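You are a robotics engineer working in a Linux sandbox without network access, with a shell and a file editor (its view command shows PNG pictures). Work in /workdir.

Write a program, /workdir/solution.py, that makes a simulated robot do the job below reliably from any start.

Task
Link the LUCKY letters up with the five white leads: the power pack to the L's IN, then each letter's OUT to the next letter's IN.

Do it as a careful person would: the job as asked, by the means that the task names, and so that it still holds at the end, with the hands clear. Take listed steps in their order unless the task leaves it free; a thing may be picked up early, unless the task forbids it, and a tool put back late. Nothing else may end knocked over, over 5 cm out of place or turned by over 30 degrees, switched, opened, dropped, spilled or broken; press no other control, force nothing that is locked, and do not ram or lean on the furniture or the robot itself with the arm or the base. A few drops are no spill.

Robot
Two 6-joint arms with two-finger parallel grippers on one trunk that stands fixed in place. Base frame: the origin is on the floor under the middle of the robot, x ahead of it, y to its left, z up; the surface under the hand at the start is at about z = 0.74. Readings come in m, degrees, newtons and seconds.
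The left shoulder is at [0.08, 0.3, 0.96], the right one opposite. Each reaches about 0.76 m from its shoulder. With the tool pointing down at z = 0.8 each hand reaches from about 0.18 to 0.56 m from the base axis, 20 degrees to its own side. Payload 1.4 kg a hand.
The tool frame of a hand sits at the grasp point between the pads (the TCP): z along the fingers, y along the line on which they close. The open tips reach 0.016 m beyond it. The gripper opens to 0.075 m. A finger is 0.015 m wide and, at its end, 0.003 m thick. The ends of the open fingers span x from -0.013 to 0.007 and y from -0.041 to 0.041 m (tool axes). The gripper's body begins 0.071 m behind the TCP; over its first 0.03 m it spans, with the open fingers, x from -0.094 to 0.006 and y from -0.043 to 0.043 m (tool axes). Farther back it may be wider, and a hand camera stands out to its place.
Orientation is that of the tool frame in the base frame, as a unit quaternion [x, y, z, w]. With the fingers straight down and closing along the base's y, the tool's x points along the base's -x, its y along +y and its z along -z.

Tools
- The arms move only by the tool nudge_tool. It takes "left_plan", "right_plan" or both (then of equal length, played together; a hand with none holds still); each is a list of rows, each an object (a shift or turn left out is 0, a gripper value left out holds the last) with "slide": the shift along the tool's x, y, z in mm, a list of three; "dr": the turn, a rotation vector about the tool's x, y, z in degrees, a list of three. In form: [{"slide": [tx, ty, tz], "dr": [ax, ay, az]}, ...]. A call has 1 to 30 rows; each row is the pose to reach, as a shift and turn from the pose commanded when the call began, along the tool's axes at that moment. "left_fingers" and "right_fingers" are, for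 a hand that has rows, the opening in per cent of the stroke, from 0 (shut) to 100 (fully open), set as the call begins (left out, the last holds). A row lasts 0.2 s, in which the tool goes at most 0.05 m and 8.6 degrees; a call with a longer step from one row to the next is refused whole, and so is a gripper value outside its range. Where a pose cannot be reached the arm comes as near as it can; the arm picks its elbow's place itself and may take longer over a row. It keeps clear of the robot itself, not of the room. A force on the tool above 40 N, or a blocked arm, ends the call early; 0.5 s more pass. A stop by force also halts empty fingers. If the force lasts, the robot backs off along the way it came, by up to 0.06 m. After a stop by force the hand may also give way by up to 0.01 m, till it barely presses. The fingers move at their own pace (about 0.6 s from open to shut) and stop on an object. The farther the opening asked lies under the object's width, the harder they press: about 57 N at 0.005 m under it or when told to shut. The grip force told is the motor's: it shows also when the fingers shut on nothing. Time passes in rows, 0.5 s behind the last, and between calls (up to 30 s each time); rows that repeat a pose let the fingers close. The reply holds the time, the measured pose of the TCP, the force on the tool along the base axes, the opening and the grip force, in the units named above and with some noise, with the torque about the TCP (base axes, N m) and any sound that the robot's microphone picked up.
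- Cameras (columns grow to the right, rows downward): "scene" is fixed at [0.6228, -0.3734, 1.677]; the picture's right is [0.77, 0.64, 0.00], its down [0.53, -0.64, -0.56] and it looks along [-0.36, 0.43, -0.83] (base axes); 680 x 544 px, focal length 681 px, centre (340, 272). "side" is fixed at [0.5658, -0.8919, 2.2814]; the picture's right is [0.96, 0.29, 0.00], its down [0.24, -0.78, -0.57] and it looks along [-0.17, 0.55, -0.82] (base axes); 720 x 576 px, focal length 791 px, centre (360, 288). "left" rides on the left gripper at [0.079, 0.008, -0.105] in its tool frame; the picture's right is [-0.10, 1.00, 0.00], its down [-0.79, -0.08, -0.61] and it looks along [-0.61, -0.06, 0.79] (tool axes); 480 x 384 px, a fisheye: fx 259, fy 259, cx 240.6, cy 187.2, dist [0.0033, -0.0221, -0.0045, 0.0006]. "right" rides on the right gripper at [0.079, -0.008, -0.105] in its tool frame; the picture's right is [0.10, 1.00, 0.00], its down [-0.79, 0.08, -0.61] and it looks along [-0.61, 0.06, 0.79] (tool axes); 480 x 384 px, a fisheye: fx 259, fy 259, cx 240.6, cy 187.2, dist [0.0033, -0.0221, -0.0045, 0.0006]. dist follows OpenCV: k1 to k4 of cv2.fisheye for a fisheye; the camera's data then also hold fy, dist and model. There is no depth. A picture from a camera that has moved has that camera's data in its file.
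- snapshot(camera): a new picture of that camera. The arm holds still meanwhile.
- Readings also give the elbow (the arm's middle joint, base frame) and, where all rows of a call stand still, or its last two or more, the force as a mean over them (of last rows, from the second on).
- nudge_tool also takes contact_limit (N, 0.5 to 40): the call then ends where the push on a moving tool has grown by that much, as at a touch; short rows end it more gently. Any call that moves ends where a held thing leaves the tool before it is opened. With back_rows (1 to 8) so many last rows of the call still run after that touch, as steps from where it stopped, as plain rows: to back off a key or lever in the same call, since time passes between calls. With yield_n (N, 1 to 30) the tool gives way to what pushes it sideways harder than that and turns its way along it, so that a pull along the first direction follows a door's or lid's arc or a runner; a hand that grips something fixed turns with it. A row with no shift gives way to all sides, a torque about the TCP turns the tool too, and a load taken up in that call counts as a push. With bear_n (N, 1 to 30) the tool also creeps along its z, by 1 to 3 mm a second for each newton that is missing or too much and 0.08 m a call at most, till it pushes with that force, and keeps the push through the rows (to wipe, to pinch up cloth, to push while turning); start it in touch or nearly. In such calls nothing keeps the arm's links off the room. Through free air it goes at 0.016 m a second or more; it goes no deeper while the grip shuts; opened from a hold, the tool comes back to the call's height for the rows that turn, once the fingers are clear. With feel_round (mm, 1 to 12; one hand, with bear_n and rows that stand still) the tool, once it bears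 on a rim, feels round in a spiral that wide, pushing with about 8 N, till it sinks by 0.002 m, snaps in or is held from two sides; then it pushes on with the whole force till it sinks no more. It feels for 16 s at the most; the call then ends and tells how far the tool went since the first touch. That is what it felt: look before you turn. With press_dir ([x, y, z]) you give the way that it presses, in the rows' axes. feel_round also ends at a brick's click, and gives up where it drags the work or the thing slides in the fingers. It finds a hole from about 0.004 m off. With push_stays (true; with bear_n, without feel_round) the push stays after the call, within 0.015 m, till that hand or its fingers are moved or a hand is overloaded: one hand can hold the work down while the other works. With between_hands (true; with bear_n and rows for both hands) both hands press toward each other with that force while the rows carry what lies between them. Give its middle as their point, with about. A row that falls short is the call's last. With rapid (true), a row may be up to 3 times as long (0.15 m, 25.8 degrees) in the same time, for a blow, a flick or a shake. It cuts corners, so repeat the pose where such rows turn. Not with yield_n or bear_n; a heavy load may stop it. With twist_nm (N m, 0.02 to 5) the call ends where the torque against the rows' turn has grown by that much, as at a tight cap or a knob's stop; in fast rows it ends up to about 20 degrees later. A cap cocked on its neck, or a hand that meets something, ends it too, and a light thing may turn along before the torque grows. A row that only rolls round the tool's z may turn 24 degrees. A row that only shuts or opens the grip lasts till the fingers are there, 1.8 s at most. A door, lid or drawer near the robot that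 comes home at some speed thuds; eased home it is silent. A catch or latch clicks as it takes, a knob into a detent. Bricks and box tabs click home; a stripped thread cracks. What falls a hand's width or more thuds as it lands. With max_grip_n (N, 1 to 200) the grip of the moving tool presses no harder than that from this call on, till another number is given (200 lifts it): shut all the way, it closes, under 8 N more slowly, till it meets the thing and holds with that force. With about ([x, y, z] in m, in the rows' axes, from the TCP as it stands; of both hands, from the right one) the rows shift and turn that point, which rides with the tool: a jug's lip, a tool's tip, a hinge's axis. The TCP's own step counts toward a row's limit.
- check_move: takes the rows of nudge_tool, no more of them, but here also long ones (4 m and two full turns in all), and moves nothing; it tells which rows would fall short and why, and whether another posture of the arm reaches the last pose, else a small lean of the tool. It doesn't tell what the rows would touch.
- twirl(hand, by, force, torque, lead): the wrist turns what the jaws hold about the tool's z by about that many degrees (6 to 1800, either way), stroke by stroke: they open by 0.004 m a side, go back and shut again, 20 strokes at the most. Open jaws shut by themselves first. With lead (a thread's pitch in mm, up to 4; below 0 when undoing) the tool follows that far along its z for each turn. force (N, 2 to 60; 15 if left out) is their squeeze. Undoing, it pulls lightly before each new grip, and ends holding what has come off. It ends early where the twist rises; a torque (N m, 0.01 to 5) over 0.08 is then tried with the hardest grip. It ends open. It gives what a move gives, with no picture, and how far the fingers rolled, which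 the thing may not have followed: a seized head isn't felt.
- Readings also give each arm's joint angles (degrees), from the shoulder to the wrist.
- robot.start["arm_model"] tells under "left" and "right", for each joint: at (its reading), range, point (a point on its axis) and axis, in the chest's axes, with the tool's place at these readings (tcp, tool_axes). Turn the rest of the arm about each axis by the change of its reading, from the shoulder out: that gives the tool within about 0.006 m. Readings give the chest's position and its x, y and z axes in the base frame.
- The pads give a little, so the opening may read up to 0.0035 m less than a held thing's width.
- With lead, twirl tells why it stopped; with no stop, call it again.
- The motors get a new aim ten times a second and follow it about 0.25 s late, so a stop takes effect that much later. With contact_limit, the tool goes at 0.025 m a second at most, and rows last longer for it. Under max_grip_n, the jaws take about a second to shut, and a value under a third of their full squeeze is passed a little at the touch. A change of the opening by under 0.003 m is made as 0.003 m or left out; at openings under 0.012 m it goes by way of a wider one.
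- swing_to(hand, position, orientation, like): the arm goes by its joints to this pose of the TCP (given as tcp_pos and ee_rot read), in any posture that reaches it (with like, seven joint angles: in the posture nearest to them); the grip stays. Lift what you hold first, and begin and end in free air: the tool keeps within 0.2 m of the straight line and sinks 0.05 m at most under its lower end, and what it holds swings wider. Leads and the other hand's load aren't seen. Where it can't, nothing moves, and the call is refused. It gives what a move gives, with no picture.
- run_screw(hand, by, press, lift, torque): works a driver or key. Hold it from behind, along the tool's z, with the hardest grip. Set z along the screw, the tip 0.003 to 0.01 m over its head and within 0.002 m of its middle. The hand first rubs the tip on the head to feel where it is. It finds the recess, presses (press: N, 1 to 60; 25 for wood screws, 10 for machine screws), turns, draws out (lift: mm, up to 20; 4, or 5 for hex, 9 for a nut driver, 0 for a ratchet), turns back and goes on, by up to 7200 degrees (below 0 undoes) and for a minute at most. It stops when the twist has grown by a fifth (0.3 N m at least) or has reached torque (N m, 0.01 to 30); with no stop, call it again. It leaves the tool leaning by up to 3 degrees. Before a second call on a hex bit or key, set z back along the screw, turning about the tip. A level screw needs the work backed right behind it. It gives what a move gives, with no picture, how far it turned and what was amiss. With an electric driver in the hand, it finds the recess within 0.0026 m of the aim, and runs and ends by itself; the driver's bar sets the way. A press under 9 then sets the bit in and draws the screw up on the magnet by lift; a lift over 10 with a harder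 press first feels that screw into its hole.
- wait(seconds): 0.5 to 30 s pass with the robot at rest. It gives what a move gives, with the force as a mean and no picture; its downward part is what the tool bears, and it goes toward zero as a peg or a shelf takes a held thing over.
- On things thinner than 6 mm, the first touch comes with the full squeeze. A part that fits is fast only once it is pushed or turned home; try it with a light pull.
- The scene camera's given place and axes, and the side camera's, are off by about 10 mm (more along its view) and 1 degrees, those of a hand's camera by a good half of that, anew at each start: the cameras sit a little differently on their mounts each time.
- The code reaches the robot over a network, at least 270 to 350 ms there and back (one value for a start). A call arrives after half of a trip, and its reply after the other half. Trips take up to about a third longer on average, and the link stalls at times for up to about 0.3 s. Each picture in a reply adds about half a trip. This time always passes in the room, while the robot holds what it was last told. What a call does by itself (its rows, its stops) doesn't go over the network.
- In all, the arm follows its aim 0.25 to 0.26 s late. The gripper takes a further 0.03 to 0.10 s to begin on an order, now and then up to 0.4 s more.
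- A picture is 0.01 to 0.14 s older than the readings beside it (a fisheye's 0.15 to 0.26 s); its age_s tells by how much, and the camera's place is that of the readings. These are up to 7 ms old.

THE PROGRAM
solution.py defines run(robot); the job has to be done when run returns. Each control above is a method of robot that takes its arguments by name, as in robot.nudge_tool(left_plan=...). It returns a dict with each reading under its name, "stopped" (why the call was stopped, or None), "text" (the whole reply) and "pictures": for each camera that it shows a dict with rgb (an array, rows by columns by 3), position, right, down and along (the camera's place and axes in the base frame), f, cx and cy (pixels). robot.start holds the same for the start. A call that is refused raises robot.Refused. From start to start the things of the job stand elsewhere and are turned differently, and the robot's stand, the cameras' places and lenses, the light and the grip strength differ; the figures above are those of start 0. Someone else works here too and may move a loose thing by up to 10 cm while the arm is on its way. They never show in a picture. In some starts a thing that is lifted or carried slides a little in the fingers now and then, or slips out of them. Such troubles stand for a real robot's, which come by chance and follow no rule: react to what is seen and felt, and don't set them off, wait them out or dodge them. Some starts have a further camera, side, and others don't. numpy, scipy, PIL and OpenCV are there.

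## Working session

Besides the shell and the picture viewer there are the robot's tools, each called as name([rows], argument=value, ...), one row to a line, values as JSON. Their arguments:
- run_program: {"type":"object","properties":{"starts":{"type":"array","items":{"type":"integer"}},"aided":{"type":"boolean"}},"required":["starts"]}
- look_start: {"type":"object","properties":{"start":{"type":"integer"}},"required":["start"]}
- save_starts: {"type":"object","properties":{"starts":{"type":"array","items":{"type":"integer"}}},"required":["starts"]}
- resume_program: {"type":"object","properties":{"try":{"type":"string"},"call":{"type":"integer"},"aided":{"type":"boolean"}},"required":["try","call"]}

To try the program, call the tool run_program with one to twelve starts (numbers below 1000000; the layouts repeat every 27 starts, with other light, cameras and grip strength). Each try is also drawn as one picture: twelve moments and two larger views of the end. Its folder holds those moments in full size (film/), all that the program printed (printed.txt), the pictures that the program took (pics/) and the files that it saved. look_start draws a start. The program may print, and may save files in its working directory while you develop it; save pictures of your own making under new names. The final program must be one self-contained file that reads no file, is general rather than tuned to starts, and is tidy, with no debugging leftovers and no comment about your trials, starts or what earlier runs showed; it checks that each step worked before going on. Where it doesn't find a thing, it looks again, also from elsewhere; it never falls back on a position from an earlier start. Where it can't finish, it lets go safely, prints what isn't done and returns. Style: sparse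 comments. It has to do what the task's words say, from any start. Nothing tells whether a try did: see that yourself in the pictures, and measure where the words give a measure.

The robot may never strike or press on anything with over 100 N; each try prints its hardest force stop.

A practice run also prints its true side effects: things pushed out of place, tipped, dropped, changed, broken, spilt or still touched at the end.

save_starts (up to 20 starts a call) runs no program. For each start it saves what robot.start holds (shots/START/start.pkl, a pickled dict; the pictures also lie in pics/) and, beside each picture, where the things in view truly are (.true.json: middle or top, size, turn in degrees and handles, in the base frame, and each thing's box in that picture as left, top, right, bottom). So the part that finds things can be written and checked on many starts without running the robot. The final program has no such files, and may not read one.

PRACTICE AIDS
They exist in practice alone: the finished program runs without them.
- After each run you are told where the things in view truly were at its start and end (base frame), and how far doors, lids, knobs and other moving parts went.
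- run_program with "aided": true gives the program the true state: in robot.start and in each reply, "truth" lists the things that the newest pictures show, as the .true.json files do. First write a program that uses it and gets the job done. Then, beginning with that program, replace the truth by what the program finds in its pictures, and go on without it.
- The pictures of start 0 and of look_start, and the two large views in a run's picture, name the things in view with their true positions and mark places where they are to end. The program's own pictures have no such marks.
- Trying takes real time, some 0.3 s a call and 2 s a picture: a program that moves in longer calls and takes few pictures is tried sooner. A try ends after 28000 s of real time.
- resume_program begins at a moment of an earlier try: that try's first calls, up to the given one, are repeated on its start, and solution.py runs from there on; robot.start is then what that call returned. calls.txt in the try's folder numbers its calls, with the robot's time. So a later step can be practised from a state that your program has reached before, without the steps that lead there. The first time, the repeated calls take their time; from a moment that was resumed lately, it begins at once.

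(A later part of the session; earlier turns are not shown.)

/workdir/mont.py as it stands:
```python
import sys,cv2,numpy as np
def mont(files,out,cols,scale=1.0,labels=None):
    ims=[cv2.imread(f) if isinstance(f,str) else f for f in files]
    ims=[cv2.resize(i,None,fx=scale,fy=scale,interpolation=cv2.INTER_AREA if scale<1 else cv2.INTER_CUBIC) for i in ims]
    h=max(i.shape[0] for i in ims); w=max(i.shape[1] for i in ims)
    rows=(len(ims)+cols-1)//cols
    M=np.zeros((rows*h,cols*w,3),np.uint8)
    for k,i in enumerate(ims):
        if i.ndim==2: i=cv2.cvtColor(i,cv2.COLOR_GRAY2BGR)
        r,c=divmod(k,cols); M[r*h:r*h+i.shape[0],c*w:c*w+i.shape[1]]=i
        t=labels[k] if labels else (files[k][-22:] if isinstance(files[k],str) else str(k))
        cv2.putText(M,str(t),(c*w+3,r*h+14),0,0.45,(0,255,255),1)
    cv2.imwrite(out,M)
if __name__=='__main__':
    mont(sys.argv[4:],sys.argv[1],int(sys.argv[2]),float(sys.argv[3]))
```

run_program(starts=[0,1,2,3,7,9], aided=true)

```text
start 0: the program ran to its end; ended at 120 s after 84 calls; force stops 0; side effects: none; picture: runs/006_start0/film.png
truly, at the start (base frame, m): link lead middle [0.304, 0.309, 0.743]; barrel plug middle [0.384, 0.342, 0.746], turned -83.0 degrees; barrel plug middle [0.389, 0.294, 0.746], turned -83.0 degrees; link lead middle [0.292, 0.221, 0.743]; barrel plug middle [0.377, 0.212, 0.746], turned -112.0 degrees; barrel plug middle [0.36, 0.168, 0.746], turned -112.0 degrees; link lead middle [0.24, 0.073, 0.743]; barrel plug middle [0.325, 0.088, 0.746], turned -96.0 degrees; barrel plug middle [0.32, 0.04, 0.746], turned -96.0 degrees; link lead middle [0.254, -0.11, 0.743]; barrel plug middle [0.312, -0.046, 0.746], turned -58.0 degrees; barrel plug middle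 [0.337, -0.086, 0.746], turned -58.0 degrees; link lead middle [0.249, -0.217, 0.743]; barrel plug middle [0.32, -0.169, 0.746], turned -72.0 degrees; barrel plug middle [0.335, -0.214, 0.746], turned -72.0 degrees; peg board middle [0.375, -0.475, 0.856], turned 0.0 degrees
truly, at the end (base frame, m): link lead middle [0.304, 0.309, 0.743]; barrel plug middle [0.384, 0.342, 0.746], turned -83.0 degrees; barrel plug middle [0.389, 0.294, 0.746], turned -83.0 degrees; link lead middle [0.292, 0.221, 0.743]; barrel plug middle [0.377, 0.212, 0.746], turned -112.0 degrees; barrel plug middle [0.36, 0.168, 0.746], turned -112.0 degrees; link lead middle [0.24, 0.073, 0.743]; barrel plug middle [0.325, 0.088, 0.746], turned -96.0 degrees; barrel plug middle [0.32, 0.04, 0.746], turned -96.0 degrees; link lead middle [0.254, -0.11, 0.743]; barrel plug middle [0.312, -0.046, 0.746], turned -58.0 degrees; barrel plug middle [0.337, -0.086, 0.746], turned -58.0 degrees; link lead middle [0.249, -0.217, 0.743]; barrel plug middle [0.32, -0.169, 0.746], turned -72.0 degrees; barrel plug middle [0.335, -0.214, 0.746], turned -72.0 degrees; peg board middle [0.375, -0.475, 0.856], turned 0.0 degrees
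3, -2.6] gap 0.075 0.1 
go l at [326.9 297.3 880.4] err [-3.1 -2.7  0.4] [-0.6 -0.3 -1. ] None 59.5 F [-5.9, -0.2, -1.9] gap 0.075 0.0 
go r at [ 332.  -299.7  877.2] err [ 2.   0.3 -2.8] [0.3 0.9 0. ] None 62.0 F [6.3, -1.0, 0.3] gap 0.075 0.0 
go r at [ 298.4 -203.1  880. ] err [-1.6 -3.1  0. ] [-0.1 -0.7  0.5] None 64.8 F [-5.1, -1.5, -0.2] gap 0.0 42.9 
go r at [ 326.4 -102.2  882.1] err [-3.6 -2.2  2.1] [0.3 0.5 0.1] None 67.5 F [-6.1, -3.6, -0.5] gap 0.0 42.7 
go r at [329.1  -2.2 883.3] err [-0.9 -2.2  3.3] [0.6 0.  0.3] None 70.3 F [-7.2, -7.2, -1.7] gap 0.0 43.3 
go r at [329.8 100.3 885.7] err [-0.2  0.3  5.7] [0.9 0.1 0.4] None 73.1 F [-4.6, -7.8, -1.3] gap 0.0 43.2 
go r at [360.8  48.8 821.1] err [ 0.8 -1.2 -8.9] [-0.5  1.1 -0.8] None 76.0 F [5.0, 5.5, -1.3] gap 0.0749 0.1 
go r at [359.3 -48.6 825.5] err [-0.7  1.4 -4.5] [-0.8  0.5 -0.5] None 78.8 F [2.2, 4.3, -1.3] gap 0.0749 0.2 
go r at [ 361.5 -142.9  826.9] err [ 1.5  7.1 -3.1] [0.2 0.4 1.2] None 82.1 F [4.6, 4.3, -1.9] gap 0.0749 0.1 
go r at [ 360.9 -248.7  828.3] err [ 0.9  1.3 -1.7] [-0.4  0.6 -0.7] None 84.9 F [4.5, 1.5, -0.9] gap 0.0749 0.1 
go r at [ 414.1 -297.2  791.5] err [-5.9  2.8  1.5] [-0.1  0.8 -0.3] None 87.5 F [-4.7, 1.4, 3.1] gap 0.0749 0.0 
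go r at [ 419.8 -200.2  792.6] err [-0.2 -0.2  2.6] [ 0.2 -0.7  0.4] None 90.2 F [-3.5, -2.6, 1.7] gap 0.0749 0.0 
go r at [420.5 -99.4 793.7] err [0.5 0.6 3.7] [ 0.6 -0.6  0.6] None 93.0 F [-3.2, -4.8, 1.2] gap 0.0749 0.0 
go r at [419.7   1.2 796.3] err [-0.3  1.2  6.3] [ 0.8 -0.3  0.5] None 95.7 F [-3.5, -6.1, 1.6] gap 0.0749 0.1 
go r at [418.   79.5 795.6] err [-2.  -0.5  5.6] [ 0.8 -0.1  0.5] None 98.3 F [-4.7, -7.6, 1.5] gap 0.0749 0.0 
go r at [418.4  -2.9 782.9] err [-1.6 -2.9 -7.1] [-1.1  0.5 -0.6] None 100.9 F [4.3, 5.6, -2.6] gap 0.0749 0.0 
go r at [ 418.  -101.8  783.2] err [-2.  -1.8 -6.8] [-0.9  0.8 -0.5] None 103.6 F [3.6, 4.5, -3.7] gap 0.0749 0.0 
go r at [ 417.1 -200.8  785.4] err [-2.9 -0.8 -4.6] [-0.5  1.1 -0.6] None 106.4 F [4.0, 2.7, -3.0] gap 0.0749 0.2 
go r at [ 328.4 -203.6  787.1] err [-1.6 -3.6 -2.9] [-0.4  1.1  0.5] None 108.9 F [3.5, 0.1, -2.9] gap 0.0749 0.0 
go r at [ 359.1 -200.7  791.6] err [-0.9 -0.7  1.6] [ 0.7 -0.2  0.6] None 111.9 F [-2.1, -4.1, 2.0] gap 0.0749 0.1 
go r at [ 357.  -201.   785.1] err [-3.  -1.  -4.9] [-0.3  0.6 -0.6] None 115.9 F [0.7, 1.0, -5.5] gap 0.0749 0.0 
go r at [ 327.8 -297.7  879.9] err [-2.2  2.3 -0.1] [ 0.6 -0.6  0.7] None 119.6 F [-5.7, 1.5, -1.2] gap 0.0749 0.1

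start 1: the program ran to its end; ended at 121 s after 84 calls; force stops 0; side effects: none; picture: runs/006_start1/film.png
truly, at the start (base frame, m): link lead middle [0.296, 0.201, 0.743]; barrel plug middle [0.377, 0.232, 0.746], turned -85.0 degrees; barrel plug middle [0.381, 0.184, 0.746], turned -85.0 degrees; link lead middle [0.303, 0.085, 0.743]; barrel plug middle [0.389, 0.086, 0.746], turned -106.0 degrees; barrel plug middle [0.376, 0.039, 0.746], turned -106.0 degrees; link lead middle [0.37, -0.057, 0.743]; barrel plug middle [0.449, -0.023, 0.746], turned -83.0 degrees; barrel plug middle [0.455, -0.07, 0.746], turned -83.0 degrees; link lead middle [0.372, -0.147, 0.743]; barrel plug middle [0.449, -0.108, 0.746], turned -79.0 degrees; barrel plug middle [0.458, -0.155, 0.746], turned -79.0 degrees; link lead middle [0.303, -0.293, 0.743]; barrel plug middle [0.372, -0.241, 0.746], turned -69.0 degrees; barrel plug middle [0.389, -0.286, 0.746], turned -69.0 degrees; peg board middle [0.425, -0.575, 0.856], turned 0.0 degrees
truly, at the end (base frame, m): link lead middle [0.296, 0.201, 0.743]; barrel plug middle [0.377, 0.232, 0.746], turned -85.0 degrees; barrel plug middle [0.381, 0.184, 0.746], turned -85.0 degrees; link lead middle [0.303, 0.085, 0.743]; barrel plug middle [0.389, 0.086, 0.746], turned -106.0 degrees; barrel plug middle [0.376, 0.039, 0.746], turned -106.0 degrees; link lead middle [0.369, -0.044, 0.743]; barrel plug middle [0.449, -0.022, 0.746], turned -89.0 degrees; barrel plug middle [0.455, -0.06, 0.746], turned -90.0 degrees; link lead middle [0.372, -0.147, 0.743]; barrel plug middle [0.449, -0.108, 0.746], turned -79.0 degrees; barrel plug middle [0.458, -0.155, 0.746], turned -79.0 degrees; link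 lead middle [0.303, -0.293, 0.743]; barrel plug middle [0.372, -0.241, 0.746], turned -69.0 degrees; barrel plug middle [0.389, -0.286, 0.746], turned -69.0 degrees; peg board middle [0.425, -0.575, 0.856], turned 0.0 degrees
] gap 0.0749 0.0 
go l at [329.3 297.  881. ] err [-0.7 -3.   1. ] [-0.8 -0.5 -0.7] None 59.9 F [-4.9, 0.0, 0.2] gap 0.0749 0.0 
go r at [ 330.3 -300.9  877.4] err [ 0.3 -0.9 -2.6] [-0.5  0.8  0.5] None 62.5 F [5.0, 0.5, 0.3] gap 0.0749 0.1 
go r at [ 299.1 -203.3  881.3] err [-0.9 -3.3  1.3] [-0.4 -0.9  0.3] None 65.3 F [-5.5, -2.9, -1.1] gap 0.0 39.7 
go r at [ 327.3 -101.2  883. ] err [-2.7 -1.2  3. ] [0.3 0.3 0.3] None 68.0 F [-2.0, -1.6, 0.1] gap 0.0 40.0 
go r at [329.8  -1.6 882.5] err [-0.2 -1.6  2.5] [ 0.7 -0.3  0.2] None 70.9 F [-7.2, -6.2, -0.8] gap 0.0 40.4 
go r at [327.5 101.8 887.2] err [-2.5  1.8  7.2] [0.9 0.  0.7] None 73.6 F [-6.6, -11.3, -2.9] gap 0.0 39.6 
go r at [360.1  48.7 820.4] err [ 0.1 -1.3 -9.6] [-0.5  1.4 -0.4] None 76.7 F [4.4, 6.0, -2.3] gap 0.0749 0.1 
go r at [359.7 -49.6 822.9] err [-0.3  0.4 -7.1] [-1.1  0.6 -0.5] None 79.4 F [4.6, 4.7, -2.1] gap 0.0749 0.2 
go r at [ 360.8 -145.2  826. ] err [ 0.8  4.8 -4. ] [0.2 0.5 0.8] None 82.8 F [4.3, 4.0, -2.1] gap 0.0749 0.0 
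go r at [ 360.6 -249.5  828.4] err [ 0.6  0.5 -1.6] [-0.5  0.4 -0.8] None 85.5 F [3.7, 2.2, -0.4] gap 0.0749 0.2 
go r at [ 417.6 -300.4  789.6] err [-2.4 -0.4 -0.4] [-0.   0.5 -0.5] None 88.1 F [-2.4, 0.5, 1.2] gap 0.0749 0.1 
go r at [ 419.8 -198.7  793.3] err [-0.2  1.3  3.3] [ 0.4 -0.8  0.6] None 91.0 F [-4.7, -2.4, 2.1] gap 0.0749 0.1 
go r at [419.7 -99.7 792.1] err [-0.3  0.3  2.1] [ 0.6 -0.6  0.7] None 93.8 F [-5.2, -4.3, 2.0] gap 0.0749 0.0 
go r at [420.    1.3 796.9] err [0.  1.3 6.9] [ 0.8 -0.5  0.7] None 96.6 F [-2.8, -6.3, 2.5] gap 0.0749 0.0 
go r at [419.3  80.7 795.7] err [-0.7  0.7  5.7] [ 0.8 -0.1  0.7] None 99.2 F [-5.1, -7.3, 1.1] gap 0.0749 0.0 
go r at [419.8  -2.3 783.1] err [-0.2 -2.3 -6.9] [-1.1  0.3 -0.6] None 101.9 F [4.1, 4.2, -2.3] gap 0.0749 0.0 
go r at [ 419.  -101.1  784.3] err [-1.  -1.1 -5.7] [-1.1  0.7 -0.7] None 104.7 F [3.0, 3.6, -3.1] gap 0.0749 0.1 
go r at [ 418.3 -200.8  783.9] err [-1.7 -0.8 -6.1] [-0.6  1.  -0.6] None 107.5 F [4.2, 2.1, -3.1] gap 0.0749 0.1 
go r at [ 329.  -200.4  786.1] err [-1.  -0.4 -3.9] [-0.4  1.1  0.5] None 110.0 F [3.0, 0.3, -3.1] gap 0.0749 0.0 
go r at [ 359.4 -200.   791. ] err [-0.6  0.   1. ] [ 0.8 -0.3  0.6] None 113.1 F [-3.4, -3.6, 1.5] gap 0.0749 0.0 
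go r at [ 358.2 -200.3  785.7] err [-1.8 -0.3 -4.3] [-0.1  0.4 -0.9] None 117.0 F [-0.7, 1.6, -3.8] gap 0.0749 0.0 
go r at [ 326.7 -296.7  880.5] err [-3.3  3.3  0.5] [ 0.6 -0.6  0.7] None 120.8 F [-4.9, 0.8, -1.6] gap 0.0749 0.1

start 2: the program ran to its end; ended at 116 s after 84 calls; force stops 0; side effects: none; picture: runs/006_start2/film.png
truly, at the start (base frame, m): link lead middle [0.243, 0.212, 0.743]; barrel plug middle [0.329, 0.212, 0.746], turned -106.0 degrees; barrel plug middle [0.316, 0.166, 0.746], turned -106.0 degrees; link lead middle [0.28, 0.025, 0.743]; barrel plug middle [0.343, 0.084, 0.746], turned -62.0 degrees; barrel plug middle [0.365, 0.041, 0.746], turned -62.0 degrees; link lead middle [0.283, -0.06, 0.743]; barrel plug middle [0.368, -0.051, 0.746], turned -100.0 degrees; barrel plug middle [0.36, -0.098, 0.746], turned -100.0 degrees; link lead middle [0.262, -0.202, 0.743]; barrel plug middle [0.345, -0.179, 0.746], turned -91.0 degrees; barrel plug middle [0.345, -0.227, 0.746], turned -91.0 degrees; link lead middle [0.292, -0.347, 0.743]; barrel plug middle [0.364, -0.3, 0.746], turned -73.0 degrees; barrel plug middle [0.378, -0.346, 0.746], turned -73.0 degrees; peg board middle [0.375, -0.625, 0.856], turned 0.0 degrees
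truly, at the end (base frame, m): link lead middle [0.243, 0.212, 0.743]; barrel plug middle [0.329, 0.212, 0.746], turned -106.0 degrees; barrel plug middle [0.316, 0.166, 0.746], turned -106.0 degrees; link lead middle [0.28, 0.025, 0.743]; barrel plug middle [0.343, 0.084, 0.746], turned -62.0 degrees; barrel plug middle [0.365, 0.041, 0.746], turned -62.0 degrees; link lead middle [0.283, -0.06, 0.743]; barrel plug middle [0.368, -0.051, 0.746], turned -100.0 degrees; barrel plug middle [0.36, -0.098, 0.746], turned -100.0 degrees; link lead middle [0.262, -0.202, 0.743]; barrel plug middle [0.345, -0.179, 0.746], turned -91.0 degrees; barrel plug middle [0.345, -0.227, 0.746], turned -91.0 degrees; link lead middle [0.292, -0.347, 0.743]; barrel plug middle [0.364, -0.3, 0.746], turned -73.0 degrees; barrel plug middle [0.378, -0.346, 0.746], turned -73.0 degrees; peg board middle [0.375, -0.625, 0.856], turned 0.0 degrees
.9 F [1.1, -1.2, -2.3] gap 0.075 0.1 
go l at [328.3 296.7 879.9] err [-1.7 -3.3 -0.1] [-0.3 -0.3 -1. ] None 57.7 F [-6.2, -0.7, -1.3] gap 0.075 0.1 
go r at [ 330.  -298.7  876.7] err [ 0.   1.3 -3.3] [0.5 0.9 0.6] None 60.1 F [6.1, -0.4, -0.3] gap 0.075 0.2 
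go r at [ 300.  -201.   879.9] err [ 0.  -1.  -0.1] [-0.1 -0.7  0.7] None 62.8 F [-6.2, -2.4, -0.8] gap 0.0 36.0 
go r at [ 325.4 -100.8  883.7] err [-4.6 -0.8  3.7] [0.5 0.6 0.3] None 65.5 F [-5.1, -3.0, -0.4] gap 0.0 35.8 
go r at [328.9  -1.1 883.9] err [-1.1 -1.1  3.9] [ 1.  -0.2  0.5] None 68.2 F [-5.3, -6.6, -1.7] gap 0.0 35.7 
go r at [329.2 101.3 888.1] err [-0.8  1.3  8.1] [ 1.1 -0.1  0.4] None 70.8 F [-8.3, -12.4, -1.9] gap 0.0 36.2 
go r at [358.6  48.  819.9] err [ -1.4  -2.  -10.1] [-0.7  1.6 -0.4] None 73.7 F [3.4, 5.3, -2.0] gap 0.075 0.0 
go r at [357.9 -50.9 823.8] err [-2.1 -0.9 -6.2] [-0.8  0.6 -0.5] None 76.3 F [3.7, 4.5, -2.8] gap 0.075 0.1 
go r at [ 361.4 -145.4  826.6] err [ 1.4  4.6 -3.4] [0.3 0.4 1. ] None 79.6 F [5.0, 4.6, -2.1] gap 0.075 0.1 
go r at [ 359.1 -250.9  827.2] err [-0.9 -0.9 -2.8] [-0.1  1.  -0.8] None 82.3 F [4.5, 1.2, -1.7] gap 0.075 0.3 
go r at [ 415.3 -299.3  790.6] err [-4.7  0.7  0.6] [ 0.   0.9 -0.4] None 84.7 F [-4.6, 1.9, 3.2] gap 0.075 0.0 
go r at [ 421.6 -198.3  793.5] err [1.6 1.7 3.5] [ 0.4 -0.7  0.6] None 87.4 F [-3.8, -1.8, 2.0] gap 0.075 0.1 
go r at [419.9 -99.6 792.9] err [-0.1  0.4  2.9] [ 0.6 -0.3  0.7] None 90.1 F [-3.1, -3.5, 1.6] gap 0.075 0.1 
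go r at [420.6   0.2 797.1] err [0.6 0.2 7.1] [ 0.8 -0.3  0.7] None 92.8 F [-3.6, -5.3, 1.4] gap 0.075 0.0 
go r at [421.4  80.  798.2] err [1.4 0.  8.2] [ 1.  -0.1  0.6] None 95.3 F [-3.4, -6.7, 1.0] gap 0.075 0.0 
go r at [420.1  -5.3 783.5] err [ 0.1 -5.3 -6.5] [-1.   0.7 -0.6] None 97.8 F [4.1, 4.3, -1.9] gap 0.075 0.1 
go r at [ 418.3 -101.5  782.3] err [-1.7 -1.5 -7.7] [-0.9  1.3 -0.7] None 100.4 F [4.4, 3.2, -2.9] gap 0.075 0.0 
go r at [ 417.5 -201.5  784.1] err [-2.5 -1.5 -5.9] [-0.5  1.4 -0.7] None 103.1 F [4.3, 2.9, -3.5] gap 0.075 0.0 
go r at [ 329.7 -201.6  784.6] err [-0.3 -1.6 -5.4] [-0.5  1.5  0.4] None 105.5 F [4.4, 0.2, -3.2] gap 0.075 0.0 
go r at [ 360.8 -199.9  792.3] err [0.8 0.1 2.3] [ 0.7 -0.2  0.6] None 108.3 F [-3.2, -4.3, 1.8] gap 0.075 0.1 
go r at [ 358.1 -200.   786.8] err [-1.9  0.  -3.2] [-0.2  0.4 -0.7] None 112.2 F [-0.5, 2.0, -3.3] gap 0.075 0.0 
go r at [ 327.8 -298.8  880.6] err [-2.2  1.2  0.6] [ 0.5 -0.6  0.9] None 115.9 F [-5.9, 0.3, -0.5] gap 0.075 0.1

start 3: the program ran to its end; ended at 119 s after 84 calls; force stops 0; side effects: none; picture: runs/006_start3/film.png
truly, at the start (base frame, m): link lead middle [0.368, 0.245, 0.743]; barrel plug middle [0.438, 0.295, 0.746], turned -71.0 degrees; barrel plug middle [0.454, 0.249, 0.746], turned -71.0 degrees; link lead middle [0.329, 0.16, 0.743]; barrel plug middle [0.411, 0.134, 0.746], turned -123.0 degrees; barrel plug middle [0.385, 0.094, 0.746], turned -123.0 degrees; link lead middle [0.38, 0.061, 0.743]; barrel plug middle [0.466, 0.084, 0.746], turned -98.0 degrees; barrel plug middle [0.459, 0.036, 0.746], turned -98.0 degrees; link lead middle [0.377, -0.09, 0.743]; barrel plug middle [0.463, -0.081, 0.746], turned -100.0 degrees; barrel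 plug middle [0.454, -0.128, 0.746], turned -100.0 degrees; link lead middle [0.259, -0.266, 0.743]; barrel plug middle [0.329, -0.215, 0.746], turned -70.0 degrees; barrel plug middle [0.345, -0.26, 0.746], turned -70.0 degrees; peg board middle [0.425, -0.575, 0.856], turned 0.0 degrees
truly, at the end (base frame, m): link lead middle [0.368, 0.245, 0.743]; barrel plug middle [0.438, 0.295, 0.746], turned -71.0 degrees; barrel plug middle [0.454, 0.249, 0.746], turned -71.0 degrees; link lead middle [0.329, 0.16, 0.743]; barrel plug middle [0.411, 0.134, 0.746], turned -123.0 degrees; barrel plug middle [0.385, 0.094, 0.746], turned -123.0 degrees; link lead middle [0.38, 0.061, 0.743]; barrel plug middle [0.466, 0.084, 0.746], turned -98.0 degrees; barrel plug middle [0.459, 0.036, 0.746], turned -98.0 degrees; link lead middle [0.38, -0.072, 0.743]; barrel plug middle [0.461, -0.075, 0.746], turned -115.0 degrees; barrel plug middle [0.454, -0.127, 0.746], turned -112.0 degrees; link lead middle [0.259, -0.266, 0.743]; barrel plug middle [0.329, -0.215, 0.746], turned -70.0 degrees; barrel plug middle [0.345, -0.26, 0.746], turned -70.0 degrees; peg board middle [0.425, -0.575, 0.856], turned 0.0 degrees
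3, -1.6, -3.8] gap 0.0748 0.1 
go l at [328.1 296.8 880.5] err [-1.9 -3.2  0.5] [-0.6 -0.7 -1.1] None 58.7 F [-5.6, -0.9, -2.2] gap 0.0748 0.1 
go r at [ 330.6 -300.6  880.5] err [ 0.6 -0.6  0.5] [0.5 0.9 0.1] None 61.2 F [5.5, -0.4, 0.2] gap 0.075 0.1 
go r at [ 300.6 -202.1  879.7] err [ 0.6 -2.1 -0.3] [-0.1 -0.7  0.5] None 64.1 F [-5.1, -1.2, -0.1] gap 0.0 35.0 
go r at [ 327.6 -102.   883.1] err [-2.4 -2.   3.1] [0.3 0.7 0.5] None 66.8 F [-4.7, -2.6, 0.2] gap 0.0 35.5 
go r at [328.2  -1.  882.9] err [-1.8 -1.   2.9] [ 0.9 -0.1  0.5] None 69.5 F [-6.5, -6.6, -1.8] gap 0.0 35.5 
go r at [328.7 100.4 883.8] err [-1.3  0.4  3.8] [ 1.1 -0.1  0.3] None 72.2 F [-7.2, -10.0, -1.5] gap 0.0 35.2 
go r at [359.2  48.1 822. ] err [-0.8 -1.9 -8. ] [-0.6  1.6 -0.9] None 75.0 F [4.4, 6.2, -1.1] gap 0.075 0.0 
go r at [357.2 -48.9 824.8] err [-2.8  1.1 -5.2] [-0.9  0.8 -0.4] None 77.8 F [3.2, 4.2, -1.0] gap 0.075 0.1 
go r at [ 362.5 -142.6  826.1] err [ 2.5  7.4 -3.9] [ 0.5 -0.   1.2] None 81.1 F [3.7, 3.9, -2.4] gap 0.075 0.0 
go r at [ 360.2 -248.3  828.3] err [ 0.2  1.7 -1.7] [-0.2  0.8 -0.5] None 83.9 F [4.7, 2.4, -0.1] gap 0.075 0.0 
go r at [ 411.6 -301.   789.5] err [-8.4 -1.  -0.5] [-0.2  1.4 -0.2] None 86.4 F [-4.1, 0.8, 2.3] gap 0.075 0.1 
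go r at [ 421.1 -198.9  795.4] err [1.1 1.1 5.4] [ 0.4 -0.9  0.3] None 89.1 F [-3.6, -1.9, 2.2] gap 0.075 0.1 
go r at [ 420.4 -100.2  794.7] err [ 0.4 -0.2  4.7] [ 0.7 -0.5  0.4] None 91.8 F [-3.8, -4.6, 1.1] gap 0.075 0.0 
go r at [417.6   2.5 793.4] err [-2.4  2.5  3.4] [ 1.1 -0.5  0.4] None 94.6 F [-4.6, -5.6, 1.3] gap 0.075 0.2 
go r at [418.7  81.4 797. ] err [-1.3  1.4  7. ] [ 1.1 -0.2  0.4] None 97.0 F [-5.5, -7.8, 0.7] gap 0.075 0.1 
go r at [418.7  -2.7 781.8] err [-1.3 -2.7 -8.2] [-1.1  0.8 -0.8] None 99.6 F [3.3, 5.5, -2.3] gap 0.075 0.1 
go r at [ 416.4 -101.8  782.6] err [-3.6 -1.8 -7.4] [-0.9  1.1 -0.7] None 102.3 F [4.5, 3.7, -2.7] gap 0.075 0.1 
go r at [ 416.2 -201.6  783.8] err [-3.8 -1.6 -6.2] [-0.5  1.3 -0.7] None 105.0 F [3.8, 2.7, -3.3] gap 0.075 0.0 
go r at [ 329.1 -202.1  786.3] err [-0.9 -2.1 -3.7] [-0.4  1.3  0.2] None 107.6 F [4.3, 0.4, -3.0] gap 0.075 0.2 
go r at [ 360.2 -199.6  792.1] err [0.2 0.4 2.1] [ 0.7 -0.4  0.4] None 110.5 F [-2.1, -4.6, 1.2] gap 0.075 0.1 
go r at [ 356.2 -199.6  785.2] err [-3.8  0.4 -4.8] [-0.2  0.8 -0.5] None 114.5 F [0.6, 2.3, -2.8] gap 0.075 0.0 
go r at [ 327.2 -296.8  878.7] err [-2.8  3.2 -1.3] [ 0.6 -0.2  0.9] None 118.2 F [-5.9, 1.0, -0.6] gap 0.075 0.1

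start 7: the program ran to its end; ended at 123 s after 84 calls; force stops 0; side effects: none; picture: runs/006_start7/film.png
truly, at the start (base frame, m): link lead middle [0.365, 0.11, 0.743]; barrel plug middle [0.425, 0.172, 0.746], turned -59.0 degrees; barrel plug middle [0.449, 0.131, 0.746], turned -59.0 degrees; link lead middle [0.323, 0.026, 0.743]; barrel plug middle [0.407, 0.043, 0.746], turned -94.0 degrees; barrel plug middle [0.404, -0.005, 0.746], turned -94.0 degrees; link lead middle [0.266, -0.077, 0.743]; barrel plug middle [0.334, -0.025, 0.746], turned -68.0 degrees; barrel plug middle [0.352, -0.069, 0.746], turned -68.0 degrees; link lead middle [0.267, -0.162, 0.743]; barrel plug middle [0.349, -0.186, 0.746], turned -122.0 degrees; barrel plug middle [0.324, -0.226, 0.746], turned -122.0 degrees; link lead middle [0.303, -0.259, 0.743]; barrel plug middle [0.388, -0.238, 0.746], turned -100.0 degrees; barrel plug middle [0.38, -0.285, 0.746], turned -100.0 degrees; peg board middle [0.375, -0.625, 0.856], turned 0.0 degrees
truly, at the end (base frame, m): link lead middle [0.365, 0.11, 0.743]; barrel plug middle [0.425, 0.172, 0.746], turned -59.0 degrees; barrel plug middle [0.449, 0.131, 0.746], turned -59.0 degrees; link lead middle [0.324, 0.025, 0.743]; barrel plug middle [0.408, 0.035, 0.746], turned -101.0 degrees; barrel plug middle [0.404, -0.006, 0.746], turned -95.0 degrees; link lead middle [0.266, -0.077, 0.743]; barrel plug middle [0.334, -0.025, 0.746], turned -68.0 degrees; barrel plug middle [0.352, -0.069, 0.746], turned -68.0 degrees; link lead middle [0.267, -0.162, 0.743]; barrel plug middle [0.349, -0.186, 0.746], turned -122.0 degrees; barrel plug middle [0.324, -0.226, 0.746], turned -122.0 degrees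; link lead middle [0.303, -0.259, 0.743]; barrel plug middle [0.388, -0.238, 0.746], turned -100.0 degrees; barrel plug middle [0.38, -0.285, 0.746], turned -100.0 degrees; peg board middle [0.375, -0.625, 0.856], turned 0.0 degrees
.8] gap 0.0749 0.0 
go l at [327.8 297.2 881.4] err [-2.2 -2.8  1.4] [-0.6 -0.5 -0.8] None 60.7 F [-7.8, -0.5, -0.5] gap 0.0749 0.0 
go r at [ 329.9 -299.1  878. ] err [-0.1  0.9 -2. ] [0.3 0.7 0.5] None 63.4 F [3.5, -1.0, 0.2] gap 0.0749 0.1 
go r at [ 298.8 -202.6  880. ] err [-1.2 -2.6  0. ] [-0.3 -1.   0.7] None 66.2 F [-6.3, -2.2, 0.1] gap 0.0 37.5 
go r at [ 325.5 -101.7  882.2] err [-4.5 -1.7  2.2] [0.3 0.5 0.6] None 69.0 F [-2.3, -2.2, 0.4] gap 0.0 36.4 
go r at [327.9  -0.1 884.5] err [-2.1 -0.1  4.5] [ 1.  -0.3  0.6] None 71.8 F [-5.9, -6.2, -1.5] gap 0.0 36.5 
go r at [327.7  99.9 886.1] err [-2.3 -0.1  6.1] [1.  0.  0.5] None 74.7 F [-7.6, -10.4, -2.7] gap 0.0 37.2 
go r at [358.7  48.5 820.1] err [-1.3 -1.5 -9.9] [-0.7  1.5 -0.5] None 77.7 F [5.2, 6.0, -1.4] gap 0.0749 0.0 
go r at [359.3 -51.6 824.4] err [-0.7 -1.6 -5.6] [-1.   0.9 -0.7] None 80.6 F [5.0, 4.9, -1.8] gap 0.0749 0.0 
go r at [ 359.4 -146.7  825.3] err [-0.6  3.3 -4.7] [0.1 0.8 1.1] None 84.0 F [2.5, 3.3, -2.1] gap 0.0749 0.1 
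go r at [ 359.6 -249.9  827.1] err [-0.4  0.1 -2.9] [-0.3  0.9 -0.7] None 86.8 F [5.1, 2.2, -2.1] gap 0.0749 0.0 
go r at [ 412.9 -300.1  787.9] err [-7.1 -0.1 -2.1] [-0.3  1.1 -0.6] None 89.3 F [-5.1, 0.9, 1.5] gap 0.0749 0.1 
go r at [ 420.1 -199.2  793.1] err [0.1 0.8 3.1] [ 0.4 -0.7  1. ] None 92.2 F [-4.2, -1.9, 2.9] gap 0.0749 0.0 
go r at [419.  -99.1 793.6] err [-1.   0.9  3.6] [ 0.6 -0.5  1. ] None 95.0 F [-3.3, -4.3, 2.1] gap 0.0749 0.0 
go r at [419.9   1.2 795.9] err [-0.1  1.2  5.9] [ 0.9 -0.5  0.9] None 97.8 F [-3.4, -5.4, 2.0] gap 0.0749 0.0 
go r at [419.6  80.8 797.3] err [-0.4  0.8  7.3] [ 0.9 -0.2  0.9] None 100.4 F [-4.3, -7.7, 1.7] gap 0.0749 0.0 
go r at [418.3  -3.5 781.9] err [-1.7 -3.5 -8.1] [-1.2  0.7 -0.6] None 103.0 F [4.4, 5.6, -2.4] gap 0.0749 0.0 
go r at [ 418.  -100.7  781.6] err [-2.  -0.7 -8.4] [-0.9  1.1 -0.6] None 105.9 F [3.6, 3.5, -2.7] gap 0.0749 0.0 
go r at [ 418.4 -200.4  783.9] err [-1.6 -0.4 -6.1] [-0.5  1.3 -0.7] None 108.7 F [4.4, 2.0, -2.9] gap 0.0749 0.0 
go r at [ 328.8 -200.7  785.7] err [-1.2 -0.7 -4.3] [-0.6  1.3  0.6] None 111.3 F [4.1, -0.3, -3.1] gap 0.0749 0.1 
go r at [ 360.3 -199.6  791.7] err [0.3 0.4 1.7] [ 0.6 -0.2  0.7] None 114.3 F [-2.1, -4.3, 1.8] gap 0.0749 0.1 
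go r at [ 357.  -200.8  785.4] err [-3.  -0.8 -4.6] [-0.1  0.7 -0.7] None 118.4 F [-0.3, 0.7, -2.5] gap 0.0749 0.0 
go r at [ 328.4 -297.5  881.3] err [-1.6  2.5  1.3] [ 0.3 -0.3  0.9] None 122.3 F [-6.0, 0.5, -1.5] gap 0.0749 0.1

start 9: the program ran to its end; ended at 116 s after 84 calls; force stops 0; side effects: none; picture: runs/006_start9/film.png
truly, at the start (base frame, m): link lead middle [0.406, 0.161, 0.743]; barrel plug middle [0.474, 0.214, 0.746], turned -68.0 degrees; barrel plug middle [0.492, 0.17, 0.746], turned -68.0 degrees; link lead middle [0.311, 0.069, 0.743]; barrel plug middle [0.396, 0.085, 0.746], turned -95.0 degrees; barrel plug middle [0.391, 0.037, 0.746], turned -95.0 degrees; link lead middle [0.281, -0.063, 0.743]; barrel plug middle [0.364, -0.043, 0.746], turned -93.0 degrees; barrel plug middle [0.362, -0.091, 0.746], turned -93.0 degrees; link lead middle [0.408, -0.079, 0.743]; barrel plug middle [0.478, -0.043, 0.746], turned -121.0 degrees; barrel plug middle [0.453, -0.084, 0.746], turned -121.0 degrees; link lead middle [0.362, -0.349, 0.743]; barrel plug middle [0.418, -0.283, 0.746], turned -56.0 degrees; barrel plug middle [0.444, -0.323, 0.746], turned -56.0 degrees; peg board middle [0.425, -0.575, 0.856], turned 0.0 degrees
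truly, at the end (base frame, m): link lead middle [0.406, 0.161, 0.743]; barrel plug middle [0.474, 0.214, 0.746], turned -68.0 degrees; barrel plug middle [0.492, 0.17, 0.746], turned -68.0 degrees; link lead middle [0.311, 0.069, 0.743]; barrel plug middle [0.396, 0.085, 0.746], turned -95.0 degrees; barrel plug middle [0.391, 0.037, 0.746], turned -95.0 degrees; link lead middle [0.281, -0.063, 0.743]; barrel plug middle [0.364, -0.043, 0.746], turned -93.0 degrees; barrel plug middle [0.362, -0.091, 0.746], turned -93.0 degrees; link lead middle [0.408, -0.079, 0.743]; barrel plug middle [0.478, -0.043, 0.746], turned -121.0 degrees; barrel plug middle [0.453, -0.084, 0.746], turned -121.0 degrees; link lead middle [0.362, -0.349, 0.743]; barrel plug middle [0.418, -0.283, 0.746], turned -56.0 degrees; barrel plug middle [0.444, -0.323, 0.746], turned -56.0 degrees; peg board middle [0.425, -0.575, 0.856], turned 0.0 degrees
 -4.7] gap 0.075 0.2 
go l at [327.8 295.6 879.5] err [-2.2 -4.4 -0.5] [-0.6 -0.7 -0.8] None 57.5 F [-5.5, -1.9, -0.5] gap 0.075 0.1 
go r at [ 328.7 -301.3  877.2] err [-1.3 -1.3 -2.8] [-0.6  0.8  0.6] None 59.9 F [6.3, -1.0, 0.9] gap 0.075 0.1 
go r at [ 298.1 -202.7  879.5] err [-1.9 -2.7 -0.5] [-0.7 -0.9  0.7] None 62.6 F [-5.9, -1.0, 0.2] gap 0.0 41.2 
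go r at [ 324.3 -102.4  883.2] err [-5.7 -2.4  3.2] [0.5 0.7 0.3] None 65.2 F [-6.0, -4.5, -0.5] gap 0.0 41.1 
go r at [328.    0.2 883.4] err [-2.   0.2  3.4] [ 0.9 -0.1  0.5] None 67.8 F [-6.8, -6.5, -1.5] gap 0.0 40.8 
go r at [328.5 100.  886.2] err [-1.5  0.   6.2] [1.  0.2 0.7] None 70.5 F [-6.7, -10.8, -1.9] gap 0.0 40.7 
go r at [357.6  46.2 818.9] err [ -2.4  -3.8 -11.1] [-0.7  1.8 -0.6] None 73.4 F [4.4, 6.4, -1.5] gap 0.0747 0.2 
go r at [359.1 -52.  823.6] err [-0.9 -2.  -6.4] [-1.2  0.8 -0.5] None 76.0 F [3.1, 5.2, -2.2] gap 0.0747 0.0 
go r at [ 361.3 -143.5  826.5] err [ 1.3  6.5 -3.5] [0.5 0.2 0.9] None 79.3 F [4.2, 3.4, -1.5] gap 0.0747 0.1 
go r at [ 359.1 -252.5  828.2] err [-0.9 -2.5 -1.8] [-0.6  0.8 -0.8] None 81.9 F [4.4, 1.5, -1.0] gap 0.0747 0.1 
go r at [ 413.5 -302.   789.9] err [-6.5 -2.  -0.1] [-0.   0.9 -0.5] None 84.4 F [-4.1, 0.2, 3.9] gap 0.0747 0.1 
go r at [ 418.5 -198.3  792.8] err [-1.5  1.7  2.8] [ 0.7 -0.6  0.8] None 87.1 F [-4.5, -2.1, 2.4] gap 0.0747 0.1 
go r at [418.7 -98.7 794.7] err [-1.3  1.3  4.7] [ 0.9 -0.3  0.7] None 89.8 F [-4.7, -4.1, 2.0] gap 0.0747 0.2 
go r at [419.6   1.5 795.4] err [-0.4  1.5  5.4] [1.2 0.1 0.8] None 92.4 F [-3.0, -5.6, 1.0] gap 0.0747 0.0 
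go r at [416.2  80.7 797.1] err [-3.8  0.7  7.1] [1.  0.2 0.9] None 94.9 F [-4.6, -7.6, 1.3] gap 0.0747 0.1 
go r at [417.   -3.1 781.6] err [-3.  -3.1 -8.4] [-1.3  0.7 -0.6] None 97.3 F [3.4, 5.8, -2.3] gap 0.0747 0.0 
go r at [ 418.3 -103.1  783.4] err [-1.7 -3.1 -6.6] [-1.2  1.1 -0.6] None 100.0 F [4.5, 4.9, -3.2] gap 0.0747 0.1 
go r at [ 417.5 -201.8  783.3] err [-2.5 -1.8 -6.7] [-0.8  1.4 -0.5] None 102.6 F [3.6, 1.5, -3.3] gap 0.0747 0.0 
go r at [ 328.1 -200.7  786.8] err [-1.9 -0.7 -3.2] [-0.5  1.6  0.6] None 105.1 F [3.6, 0.1, -3.2] gap 0.0747 0.0 
go r at [ 360.  -199.   791.3] err [0.  1.  1.3] [ 0.9 -0.3  0.7] None 108.0 F [-2.5, -3.3, 2.0] gap 0.0747 0.0 
go r at [ 358.6 -200.7  786.5] err [-1.4 -0.7 -3.5] [-0.5  0.3 -0.4] None 111.9 F [0.7, 0.9, -3.1] gap 0.0747 0.1 
go r at [ 328.3 -297.9  880. ] err [-1.7  2.1  0. ] [ 0.8 -0.5  0.7] None 115.6 F [-5.3, 0.5, -0.6] gap 0.0747 0.1
```

```bash
cd /workdir; ls runs; D=$(ls -d runs/*start2 | tail -1); python3 mont.py v/a.png 5 0.8 $(ls $D/pics/*left.png | sort | tail -n +2 | head -20)
```

```text
003_start0
004_start0
005_start0
006_start0
006_start1
006_start2
006_start3
006_start7
006_start9
```

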